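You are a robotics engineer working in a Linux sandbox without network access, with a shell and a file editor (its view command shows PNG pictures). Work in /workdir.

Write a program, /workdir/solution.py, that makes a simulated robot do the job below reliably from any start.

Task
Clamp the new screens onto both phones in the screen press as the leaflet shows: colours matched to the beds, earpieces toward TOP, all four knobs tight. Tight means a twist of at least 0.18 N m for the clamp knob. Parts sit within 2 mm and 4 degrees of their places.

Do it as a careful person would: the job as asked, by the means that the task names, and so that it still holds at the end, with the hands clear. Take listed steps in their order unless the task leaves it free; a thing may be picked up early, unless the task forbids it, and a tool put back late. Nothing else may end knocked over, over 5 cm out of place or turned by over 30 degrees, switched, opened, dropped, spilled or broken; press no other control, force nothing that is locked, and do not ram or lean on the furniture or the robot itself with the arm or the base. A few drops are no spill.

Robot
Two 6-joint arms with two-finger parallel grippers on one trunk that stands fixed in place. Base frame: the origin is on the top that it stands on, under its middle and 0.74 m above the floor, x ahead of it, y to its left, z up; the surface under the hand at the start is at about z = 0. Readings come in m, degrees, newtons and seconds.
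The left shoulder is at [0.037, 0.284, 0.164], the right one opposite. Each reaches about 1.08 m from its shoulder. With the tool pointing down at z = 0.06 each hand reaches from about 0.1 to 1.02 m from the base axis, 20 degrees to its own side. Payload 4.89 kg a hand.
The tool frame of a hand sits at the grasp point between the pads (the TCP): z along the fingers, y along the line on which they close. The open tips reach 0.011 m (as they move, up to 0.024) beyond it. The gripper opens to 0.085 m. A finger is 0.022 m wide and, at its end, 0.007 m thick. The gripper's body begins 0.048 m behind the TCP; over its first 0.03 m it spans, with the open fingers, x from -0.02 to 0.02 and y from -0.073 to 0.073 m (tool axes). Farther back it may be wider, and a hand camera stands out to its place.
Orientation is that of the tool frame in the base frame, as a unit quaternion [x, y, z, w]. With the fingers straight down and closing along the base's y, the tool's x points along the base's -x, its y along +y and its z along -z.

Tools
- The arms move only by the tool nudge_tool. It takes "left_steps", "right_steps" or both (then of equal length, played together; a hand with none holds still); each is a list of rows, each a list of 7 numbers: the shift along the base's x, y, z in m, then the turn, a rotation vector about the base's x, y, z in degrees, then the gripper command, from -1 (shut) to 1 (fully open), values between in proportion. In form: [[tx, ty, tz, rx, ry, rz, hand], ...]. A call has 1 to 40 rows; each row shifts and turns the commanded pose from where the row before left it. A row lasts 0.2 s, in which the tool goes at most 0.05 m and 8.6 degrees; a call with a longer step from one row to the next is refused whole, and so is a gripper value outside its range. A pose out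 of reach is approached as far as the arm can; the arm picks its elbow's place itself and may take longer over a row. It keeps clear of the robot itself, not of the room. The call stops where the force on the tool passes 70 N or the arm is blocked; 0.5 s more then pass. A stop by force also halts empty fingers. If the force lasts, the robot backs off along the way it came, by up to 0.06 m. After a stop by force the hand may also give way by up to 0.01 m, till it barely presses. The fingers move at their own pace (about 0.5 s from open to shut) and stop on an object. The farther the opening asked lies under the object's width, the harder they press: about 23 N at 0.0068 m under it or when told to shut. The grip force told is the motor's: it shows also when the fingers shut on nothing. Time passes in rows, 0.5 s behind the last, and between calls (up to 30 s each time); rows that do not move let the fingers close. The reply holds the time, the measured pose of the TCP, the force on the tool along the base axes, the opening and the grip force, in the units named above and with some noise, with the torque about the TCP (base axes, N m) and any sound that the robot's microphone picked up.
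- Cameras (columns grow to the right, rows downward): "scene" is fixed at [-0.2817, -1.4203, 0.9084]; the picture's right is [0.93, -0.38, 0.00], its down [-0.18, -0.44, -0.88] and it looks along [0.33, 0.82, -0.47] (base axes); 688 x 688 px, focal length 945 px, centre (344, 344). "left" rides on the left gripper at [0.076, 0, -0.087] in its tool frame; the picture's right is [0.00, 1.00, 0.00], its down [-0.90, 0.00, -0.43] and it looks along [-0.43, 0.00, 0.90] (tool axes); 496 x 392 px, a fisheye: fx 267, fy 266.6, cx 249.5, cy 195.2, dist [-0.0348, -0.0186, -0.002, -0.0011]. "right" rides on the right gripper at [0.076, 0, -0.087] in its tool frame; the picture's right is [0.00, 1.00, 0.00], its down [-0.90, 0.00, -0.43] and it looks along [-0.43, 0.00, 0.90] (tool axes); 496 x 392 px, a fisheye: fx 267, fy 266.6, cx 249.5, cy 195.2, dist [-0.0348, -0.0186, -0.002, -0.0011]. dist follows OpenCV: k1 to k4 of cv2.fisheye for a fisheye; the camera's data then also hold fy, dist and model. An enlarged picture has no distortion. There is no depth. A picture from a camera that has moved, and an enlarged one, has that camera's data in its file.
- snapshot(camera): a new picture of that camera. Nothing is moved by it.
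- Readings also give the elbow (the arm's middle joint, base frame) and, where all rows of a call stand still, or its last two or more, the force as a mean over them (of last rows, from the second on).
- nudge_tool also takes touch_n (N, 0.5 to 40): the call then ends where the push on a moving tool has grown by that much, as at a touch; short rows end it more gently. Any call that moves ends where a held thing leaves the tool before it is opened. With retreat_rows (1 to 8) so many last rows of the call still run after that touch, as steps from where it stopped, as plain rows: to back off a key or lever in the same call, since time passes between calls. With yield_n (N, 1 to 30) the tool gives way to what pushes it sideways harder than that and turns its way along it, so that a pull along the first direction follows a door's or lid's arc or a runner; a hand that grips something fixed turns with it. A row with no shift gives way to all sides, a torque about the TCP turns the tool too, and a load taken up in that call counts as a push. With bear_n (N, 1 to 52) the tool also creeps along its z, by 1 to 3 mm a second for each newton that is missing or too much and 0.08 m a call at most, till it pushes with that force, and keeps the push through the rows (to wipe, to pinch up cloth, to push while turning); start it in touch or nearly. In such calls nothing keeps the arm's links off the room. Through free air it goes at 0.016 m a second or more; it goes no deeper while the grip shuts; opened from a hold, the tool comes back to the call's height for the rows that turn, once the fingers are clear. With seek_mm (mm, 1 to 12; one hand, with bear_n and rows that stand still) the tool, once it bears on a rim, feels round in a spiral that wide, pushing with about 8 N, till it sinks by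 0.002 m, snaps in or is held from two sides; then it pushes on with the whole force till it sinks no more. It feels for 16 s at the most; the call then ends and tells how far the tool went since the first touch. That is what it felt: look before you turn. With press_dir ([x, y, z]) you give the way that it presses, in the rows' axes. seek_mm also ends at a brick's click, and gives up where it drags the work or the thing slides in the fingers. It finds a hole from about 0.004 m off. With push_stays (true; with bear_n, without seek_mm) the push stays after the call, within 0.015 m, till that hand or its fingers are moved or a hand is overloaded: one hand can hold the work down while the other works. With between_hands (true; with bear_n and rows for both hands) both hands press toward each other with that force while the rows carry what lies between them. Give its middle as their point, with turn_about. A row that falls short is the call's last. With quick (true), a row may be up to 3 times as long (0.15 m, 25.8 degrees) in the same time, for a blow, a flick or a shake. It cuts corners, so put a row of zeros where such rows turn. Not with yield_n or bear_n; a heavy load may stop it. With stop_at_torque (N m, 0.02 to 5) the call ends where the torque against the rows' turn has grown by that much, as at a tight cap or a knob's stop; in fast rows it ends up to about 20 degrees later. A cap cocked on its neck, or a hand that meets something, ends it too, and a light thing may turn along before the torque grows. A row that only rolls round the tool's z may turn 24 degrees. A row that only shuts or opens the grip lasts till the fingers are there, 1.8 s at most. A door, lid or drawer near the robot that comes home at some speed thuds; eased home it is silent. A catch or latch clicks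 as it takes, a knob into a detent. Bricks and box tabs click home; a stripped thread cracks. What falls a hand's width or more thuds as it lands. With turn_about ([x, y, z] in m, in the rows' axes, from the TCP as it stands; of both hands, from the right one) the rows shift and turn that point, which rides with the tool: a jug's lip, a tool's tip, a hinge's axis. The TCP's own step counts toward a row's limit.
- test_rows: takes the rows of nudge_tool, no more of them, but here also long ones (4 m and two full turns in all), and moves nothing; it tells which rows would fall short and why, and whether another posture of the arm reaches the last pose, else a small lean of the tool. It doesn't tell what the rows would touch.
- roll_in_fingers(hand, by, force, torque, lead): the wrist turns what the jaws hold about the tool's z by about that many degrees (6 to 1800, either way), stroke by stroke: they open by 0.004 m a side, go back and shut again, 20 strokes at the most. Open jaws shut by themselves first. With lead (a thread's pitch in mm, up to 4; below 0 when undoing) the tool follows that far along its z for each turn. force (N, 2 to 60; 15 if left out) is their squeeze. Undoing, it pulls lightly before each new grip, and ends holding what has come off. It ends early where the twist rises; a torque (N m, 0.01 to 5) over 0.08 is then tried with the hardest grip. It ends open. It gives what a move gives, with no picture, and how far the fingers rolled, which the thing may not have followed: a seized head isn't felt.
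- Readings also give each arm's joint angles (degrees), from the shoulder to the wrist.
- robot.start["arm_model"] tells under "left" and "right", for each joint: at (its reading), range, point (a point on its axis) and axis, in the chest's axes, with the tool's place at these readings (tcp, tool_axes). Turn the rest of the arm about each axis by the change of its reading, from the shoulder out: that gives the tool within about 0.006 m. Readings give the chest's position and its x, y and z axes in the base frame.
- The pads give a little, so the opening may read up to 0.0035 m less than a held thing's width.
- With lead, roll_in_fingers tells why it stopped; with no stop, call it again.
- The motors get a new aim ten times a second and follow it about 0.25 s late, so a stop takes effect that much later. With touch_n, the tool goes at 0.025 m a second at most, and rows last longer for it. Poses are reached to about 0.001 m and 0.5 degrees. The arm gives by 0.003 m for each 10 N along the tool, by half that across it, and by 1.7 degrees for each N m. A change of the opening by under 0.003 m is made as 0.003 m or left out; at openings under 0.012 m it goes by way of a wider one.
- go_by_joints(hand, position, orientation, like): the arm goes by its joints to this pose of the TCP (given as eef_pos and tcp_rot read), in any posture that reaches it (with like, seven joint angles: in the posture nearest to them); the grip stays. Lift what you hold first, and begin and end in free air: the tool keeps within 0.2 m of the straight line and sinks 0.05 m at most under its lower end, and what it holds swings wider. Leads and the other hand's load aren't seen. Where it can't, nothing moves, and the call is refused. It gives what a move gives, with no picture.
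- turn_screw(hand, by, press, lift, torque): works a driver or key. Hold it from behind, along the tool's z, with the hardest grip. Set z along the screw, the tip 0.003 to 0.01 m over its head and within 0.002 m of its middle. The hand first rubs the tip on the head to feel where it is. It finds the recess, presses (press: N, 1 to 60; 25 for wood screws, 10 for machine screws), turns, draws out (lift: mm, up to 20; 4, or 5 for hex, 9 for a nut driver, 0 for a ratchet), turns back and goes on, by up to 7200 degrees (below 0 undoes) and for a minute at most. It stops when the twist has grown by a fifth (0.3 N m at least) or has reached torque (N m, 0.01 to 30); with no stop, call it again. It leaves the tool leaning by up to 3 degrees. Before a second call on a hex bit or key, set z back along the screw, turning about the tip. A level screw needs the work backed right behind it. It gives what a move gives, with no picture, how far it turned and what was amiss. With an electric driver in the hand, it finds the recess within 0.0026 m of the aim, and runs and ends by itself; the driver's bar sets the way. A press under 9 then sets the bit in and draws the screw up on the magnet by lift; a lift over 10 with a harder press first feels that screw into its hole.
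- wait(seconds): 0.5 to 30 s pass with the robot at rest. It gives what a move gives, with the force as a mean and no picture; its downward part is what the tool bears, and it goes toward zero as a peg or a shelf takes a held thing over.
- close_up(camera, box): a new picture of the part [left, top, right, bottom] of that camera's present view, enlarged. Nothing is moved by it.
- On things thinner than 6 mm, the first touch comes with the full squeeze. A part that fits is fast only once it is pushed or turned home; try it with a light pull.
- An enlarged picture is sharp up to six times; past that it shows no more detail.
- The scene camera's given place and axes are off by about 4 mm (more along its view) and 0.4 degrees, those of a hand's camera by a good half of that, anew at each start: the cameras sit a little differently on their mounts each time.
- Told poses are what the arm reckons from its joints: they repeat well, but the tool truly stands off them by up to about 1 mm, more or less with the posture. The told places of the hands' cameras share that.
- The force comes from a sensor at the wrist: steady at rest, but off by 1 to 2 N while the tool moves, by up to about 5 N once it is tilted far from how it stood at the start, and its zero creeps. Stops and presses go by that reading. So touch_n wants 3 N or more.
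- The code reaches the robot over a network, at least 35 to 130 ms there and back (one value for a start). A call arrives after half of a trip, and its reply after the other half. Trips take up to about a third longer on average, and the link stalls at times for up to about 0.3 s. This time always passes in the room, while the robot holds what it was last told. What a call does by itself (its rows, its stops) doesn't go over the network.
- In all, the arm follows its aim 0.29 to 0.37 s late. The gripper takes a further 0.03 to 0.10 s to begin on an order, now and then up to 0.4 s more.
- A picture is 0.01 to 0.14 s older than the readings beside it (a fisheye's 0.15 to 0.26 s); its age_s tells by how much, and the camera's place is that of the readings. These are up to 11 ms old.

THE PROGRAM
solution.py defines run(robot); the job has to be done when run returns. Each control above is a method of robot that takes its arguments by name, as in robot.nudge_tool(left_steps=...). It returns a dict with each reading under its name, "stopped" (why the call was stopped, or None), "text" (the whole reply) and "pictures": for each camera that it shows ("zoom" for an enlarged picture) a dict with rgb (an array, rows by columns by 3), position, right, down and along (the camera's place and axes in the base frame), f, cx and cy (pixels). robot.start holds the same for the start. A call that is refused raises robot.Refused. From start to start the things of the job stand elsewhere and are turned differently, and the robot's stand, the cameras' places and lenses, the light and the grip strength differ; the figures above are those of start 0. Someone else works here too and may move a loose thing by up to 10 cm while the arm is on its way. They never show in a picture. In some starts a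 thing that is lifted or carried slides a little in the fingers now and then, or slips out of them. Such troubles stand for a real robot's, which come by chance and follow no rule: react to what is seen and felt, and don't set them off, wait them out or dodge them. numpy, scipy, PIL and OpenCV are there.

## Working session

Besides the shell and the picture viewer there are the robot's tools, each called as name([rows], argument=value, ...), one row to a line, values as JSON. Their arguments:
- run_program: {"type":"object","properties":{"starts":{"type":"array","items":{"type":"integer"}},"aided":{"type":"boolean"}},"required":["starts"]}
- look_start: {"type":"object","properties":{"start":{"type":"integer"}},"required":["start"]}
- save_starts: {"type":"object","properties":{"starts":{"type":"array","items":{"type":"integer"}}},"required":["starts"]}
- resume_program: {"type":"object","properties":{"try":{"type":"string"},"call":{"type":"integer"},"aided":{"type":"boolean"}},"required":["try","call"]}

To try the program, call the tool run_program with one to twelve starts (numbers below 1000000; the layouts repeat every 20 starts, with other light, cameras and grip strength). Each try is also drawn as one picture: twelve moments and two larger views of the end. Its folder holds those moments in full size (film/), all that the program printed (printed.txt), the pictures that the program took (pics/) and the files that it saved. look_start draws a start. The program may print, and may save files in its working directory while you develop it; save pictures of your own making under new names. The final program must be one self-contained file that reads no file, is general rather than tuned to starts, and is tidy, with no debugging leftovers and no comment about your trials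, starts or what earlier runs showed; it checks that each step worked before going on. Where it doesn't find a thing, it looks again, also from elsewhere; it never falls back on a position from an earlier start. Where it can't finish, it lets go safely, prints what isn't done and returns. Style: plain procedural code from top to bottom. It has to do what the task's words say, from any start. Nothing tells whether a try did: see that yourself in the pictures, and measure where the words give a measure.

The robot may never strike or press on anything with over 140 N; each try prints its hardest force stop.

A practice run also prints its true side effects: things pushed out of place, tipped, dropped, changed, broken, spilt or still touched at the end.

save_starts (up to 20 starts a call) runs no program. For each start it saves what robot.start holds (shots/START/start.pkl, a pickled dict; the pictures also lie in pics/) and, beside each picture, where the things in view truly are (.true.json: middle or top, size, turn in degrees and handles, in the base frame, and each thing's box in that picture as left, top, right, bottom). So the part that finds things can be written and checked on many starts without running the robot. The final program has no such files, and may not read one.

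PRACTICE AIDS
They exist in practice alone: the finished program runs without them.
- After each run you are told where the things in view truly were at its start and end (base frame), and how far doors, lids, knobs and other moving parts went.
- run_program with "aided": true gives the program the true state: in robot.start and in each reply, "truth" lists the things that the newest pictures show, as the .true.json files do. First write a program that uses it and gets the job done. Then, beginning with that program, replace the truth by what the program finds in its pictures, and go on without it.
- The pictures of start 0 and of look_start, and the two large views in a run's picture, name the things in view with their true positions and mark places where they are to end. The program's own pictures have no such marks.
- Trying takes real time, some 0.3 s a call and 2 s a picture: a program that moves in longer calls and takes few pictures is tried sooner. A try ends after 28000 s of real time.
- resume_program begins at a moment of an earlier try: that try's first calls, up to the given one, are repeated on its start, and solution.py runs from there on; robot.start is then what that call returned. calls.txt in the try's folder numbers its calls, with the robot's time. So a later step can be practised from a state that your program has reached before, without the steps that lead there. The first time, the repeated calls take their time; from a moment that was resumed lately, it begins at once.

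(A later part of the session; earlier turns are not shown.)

View /workdir/pics/m11.png

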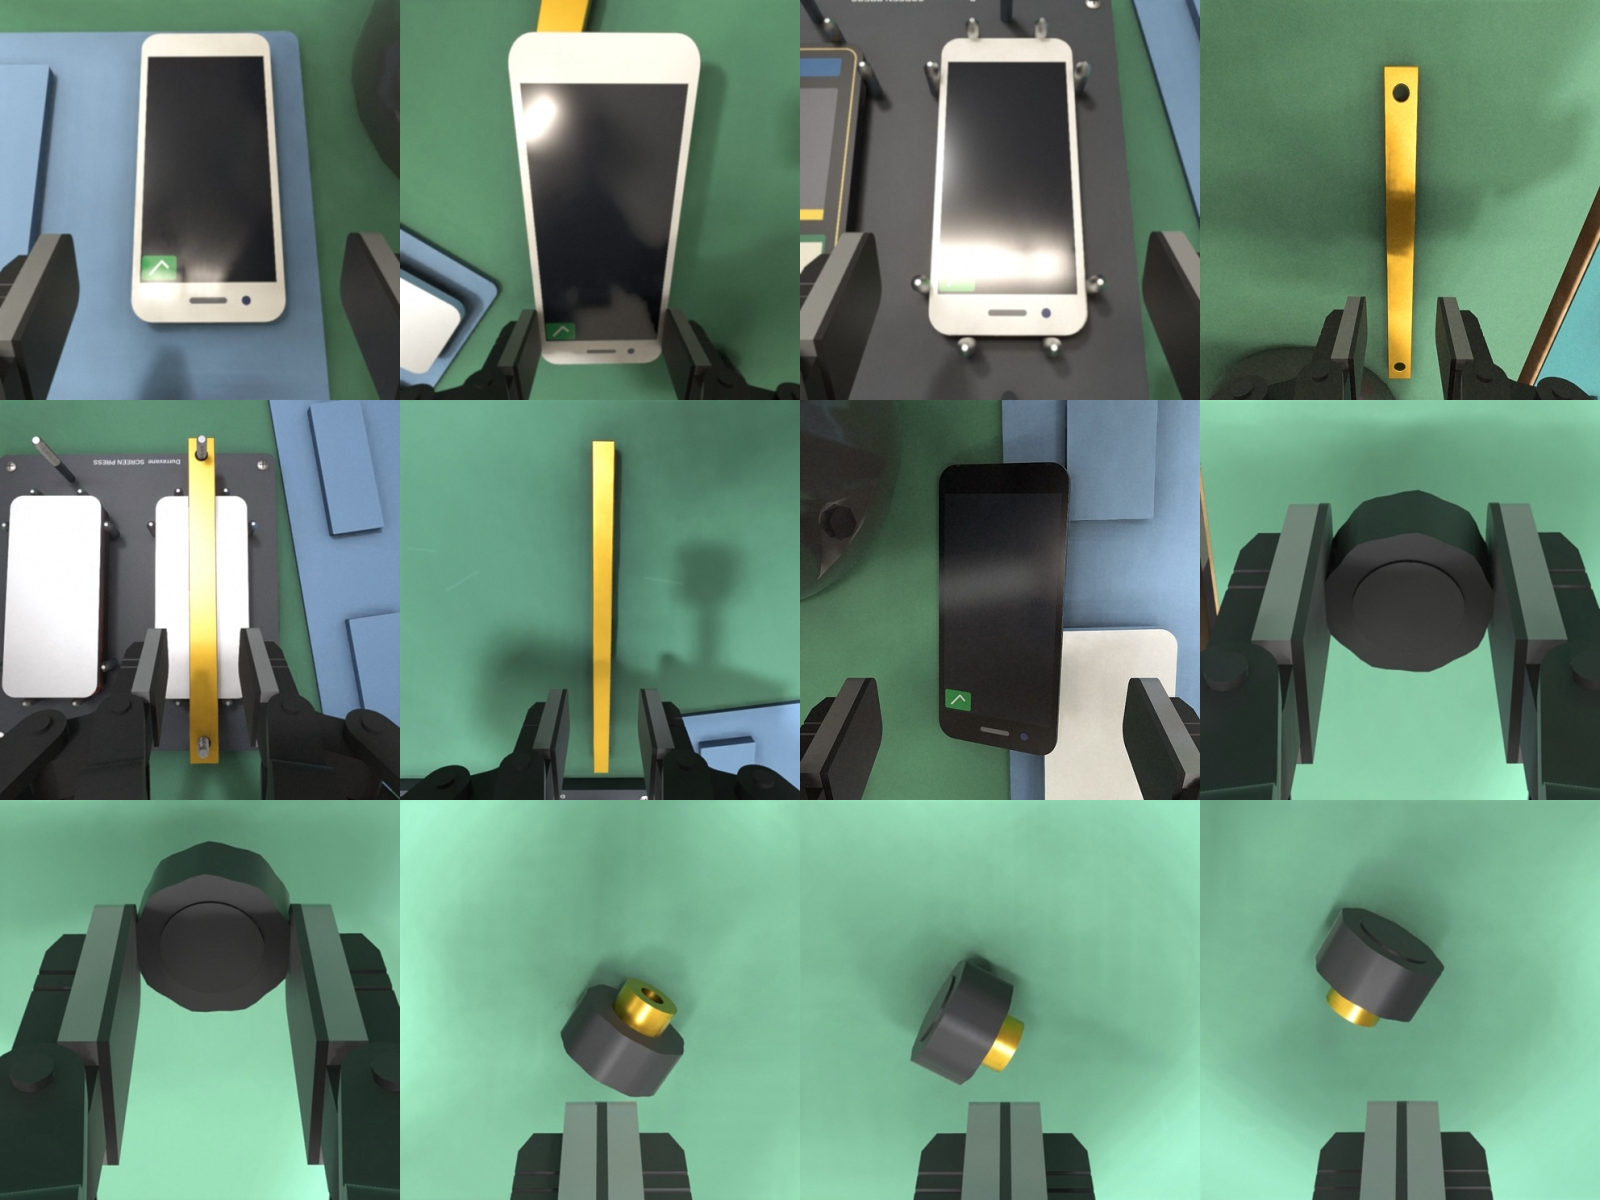

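```bash
cd /workdir; grep -n "roll_in\|proof" runs/019_start101/dbg.txt | cut -c1-420 | tail -32; cat dev/t4.py; cat runs/019_start101/printed.txt | tail -5
```

```text
120: 859.5 #471     roll_in_fingers {'hand': 'left', 'by': 900, 'force': 15, 'torque': 0.08, 'lead': 1.0} [0.2836, 0.181, 0.0773] 0.0418 [0.0, 0.0, 0.7] fingers rolled: 900.0 | strokes: 6
121: 922.1 #472     roll_in_fingers {'hand': 'left', 'by': 900, 'force': 15, 'torque': 0.08, 'lead': 1.0} [0.284, 0.1812, 0.0741] 0.0418 [0.1, -0.1, 0.9] fingers rolled: 900.0 | strokes: 6
131:1025.3 #503     roll_in_fingers {'hand': 'left', 'by': 900, 'force': 15, 'torque': 0.08, 'lead': 1.0} [0.4518, 0.181, 0.077] 0.0418 [0.1, -0.1, 0.8] fingers rolled: 900.0 | strokes: 6
132:1085.1 #504     roll_in_fingers {'hand': 'left', 'by': 900, 'force': 15, 'torque': 0.08, 'lead': 1.0} [0.4518, 0.1805, 0.0743] 0.0418 [0.1, -0.4, 0.9] fingers rolled: 900.0 | strokes: 6
142:1187.7 #534     roll_in_fingers {'hand': 'left', 'by': 900, 'force': 15, 'torque': 0.08, 'lead': 1.0} [0.2837, 0.0891, 0.077] 0.0407 [-0.7, -1.4, 0.9] fingers rolled: 900.0 | strokes: 6
143:1248.7 #535     roll_in_fingers {'hand': 'left', 'by': 900, 'force': 15, 'torque': 0.08, 'lead': 1.0} [0.2836, 0.0892, 0.0741] 0.0407 [0.0, -1.1, 0.9] fingers rolled: 900.0 | strokes: 6
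153:1371.2 #571     roll_in_fingers {'hand': 'right', 'by': 900, 'force': 15, 'torque': 0.08, 'lead': 1.0} [0.4525, 0.0888, 0.0775] 0.0418 [-0.1, -0.2, 0.3] fingers rolled: 900.0 | strokes: 6
154:1433.4 #572     roll_in_fingers {'hand': 'right', 'by': 900, 'force': 15, 'torque': 0.08, 'lead': 1.0} [0.4525, 0.0892, 0.076] 0.0418 [-0.2, -0.4, 0.1] fingers rolled: 900.0 | strokes: 6
157:1464.2 #585     roll_in_fingers {'hand': 'right', 'by': 180, 'force': 15, 'torque': 0.35, 'lead': 1.0} [0.2848, 0.1807, 0.0789] 0.0418 [-0.4, 0.1, 0.3] fingers rolled: 180.0 | strokes: 2
159:1494.1 #598     roll_in_fingers {'hand': 'right', 'by': 180, 'force': 15, 'torque': 0.35, 'lead': 1.0} [0.4524, 0.1809, 0.0797] 0.0418 [-0.1, -0.5, 1.3] fingers rolled: 180.0 | strokes: 2
161:1523.4 #610     roll_in_fingers {'hand': 'right', 'by': 180, 'force': 15, 'torque': 0.35, 'lead': 1.0} [0.2844, 0.0892, 0.0788] 0.041 [-0.1, -0.2, 0.6] fingers rolled: 180.0 | strokes: 2
163:1553.4 #623     roll_in_fingers {'hand': 'right', 'by': 180, 'force': 15, 'torque': 0.35, 'lead': 1.0} [0.4523, 0.0889, 0.0792] 0.0418 [-0.3, 0.0, 1.0] fingers rolled: 180.0 | strokes: 2
165:1584.4 #636     roll_in_fingers {'hand': 'right', 'by': 180, 'force': 15, 'torque': 0.35, 'lead': 1.0} [0.2843, 0.1809, 0.0788] 0.0418 [-0.5, 0.0, 0.6] fingers rolled: 180.0 | strokes: 2
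167:1614.3 #649     roll_in_fingers {'hand': 'right', 'by': 180, 'force': 15, 'torque': 0.35, 'lead': 1.0} [0.4528, 0.1806, 0.0788] 0.0418 [0.0, 0.1, 0.8] fingers rolled: 180.0 | strokes: 2
169:1639.6 #658     roll_in_fingers {'hand': 'right', 'by': 180, 'force': 15, 'torque': 0.35, 'lead': 1.0} [0.2843, 0.0892, 0.0795] 0.041 [-0.1, 0.3, 0.6] fingers rolled: 180.0 | strokes: 2
171:1669.3 #671     roll_in_fingers {'hand': 'right', 'by': 180, 'force': 15, 'torque': 0.35, 'lead': 1.0} [0.4529, 0.0885, 0.0789] 0.0418 [-0.1, 0.2, 0.4] fingers rolled: 180.0 | strokes: 2
173:1706.2 #684     roll_in_fingers {'hand': 'right', 'by': 180, 'force': 15, 'torque': 0.35, 'lead': 1.0} [0.2843, 0.1812, 0.0795] 0.041 [-0.2, 0.2, 0.6] fingers rolled: 36.0 | strokes: 2 | stopped: the twist at the wrist rose to the torque asked for
175:1733.7 #693     roll_in_fingers {'hand': 'right', 'by': 180, 'force': 15, 'torque': 0.35, 'lead': 1.0} [0.4527, 0.1806, 0.0795] 0.0418 [0.2, 0.3, 0.3] fingers rolled: 36.0 | strokes: 2 | stopped: the twist at the wrist rose to the torque asked for
177:1766.3 #706     roll_in_fingers {'hand': 'right', 'by': 180, 'force': 15, 'torque': 0.35, 'lead': 1.0} [0.2845, 0.0887, 0.0797] 0.041 [-0.5, 0.4, 0.7] fingers rolled: 36.0 | strokes: 2 | stopped: the twist at the wrist rose to the torque asked for
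179:1794.5 #715     roll_in_fingers {'hand': 'right', 'by': 180, 'force': 15, 'torque': 0.35, 'lead': 1.0} [0.4524, 0.0892, 0.0797] 0.041 [0.0, 0.4, 0.6] fingers rolled: 46.0 | strokes: 2 | stopped: the twist at the wrist rose to the torque asked for
182:1809.4 #724  proof True -0.1 [0.17, -0.1, 0.05]
185:1824.1 #733  proof True -0.2 [-0.06, -0.03, -0.16]
188:1842.5 #745  proof True -0.5 [0.22, -0.23, -0.04]
191:1862.3 #758  proof True -0.7 [0.01, 0.11, -0.35]
from off import *
ims=[]
for k in list(range(30,40)):
    L,N=load(f'runs/014_start{k}'); T=truth(k); t0=time.time()
    for v in L: v['aim']=frame(*(v['tool']@DOWN@frame(0.095))[:2,3])
    th=find_things(L); pr=find_press(L); back,left,lf=find_room(L)
    s=''
    for t in T:
        f=min(th,key=lambda f:apart(f['pose'],t['pose']))
        d=apart(f['pose'],t['pose']); a=wrap(angles(f['pose'])[0]-angles(t['pose'])[0])
        if t['kind'] not in('body','screen'): a=(a+90)%180-90
        if t['kind']=='knob': a=0
        if d>0.006 or abs(a)>3 or (f['kind'],f['colour'])!=(t['kind'],t['colour']) or f['votes']<0.5: s+=f" [{t['kind']} {t['colour']} d={d*1000:.0f} a={a:.0f} {f['kind']} {f['colour']} v={f['votes']:.1f}]"
        f['used']=1
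    lt=[t for t in LAY[k%20] if 'leaflet' in t['name']][0]
    lp=frame(*lt['centre'][:2],0,lt['yaw']+90)@frame(-0.0965)
    print(k,round(time.time()-t0,1),s,'EXTRA',[(f['kind'],f['pose'][:2,3].round(2).tolist(),round(float(f['votes']),1)) for f in th if 'used' not in f])
    print('    press',np.round(show(pr)[:4]),round(back,3),round(left,3),'leaf err',None if lf is None else np.round(show(inv(lp)@lf)[:4]), np.round(show(inv(pr)@lp)[:4]))
Both screens are clamped and all four knobs are tight.
```

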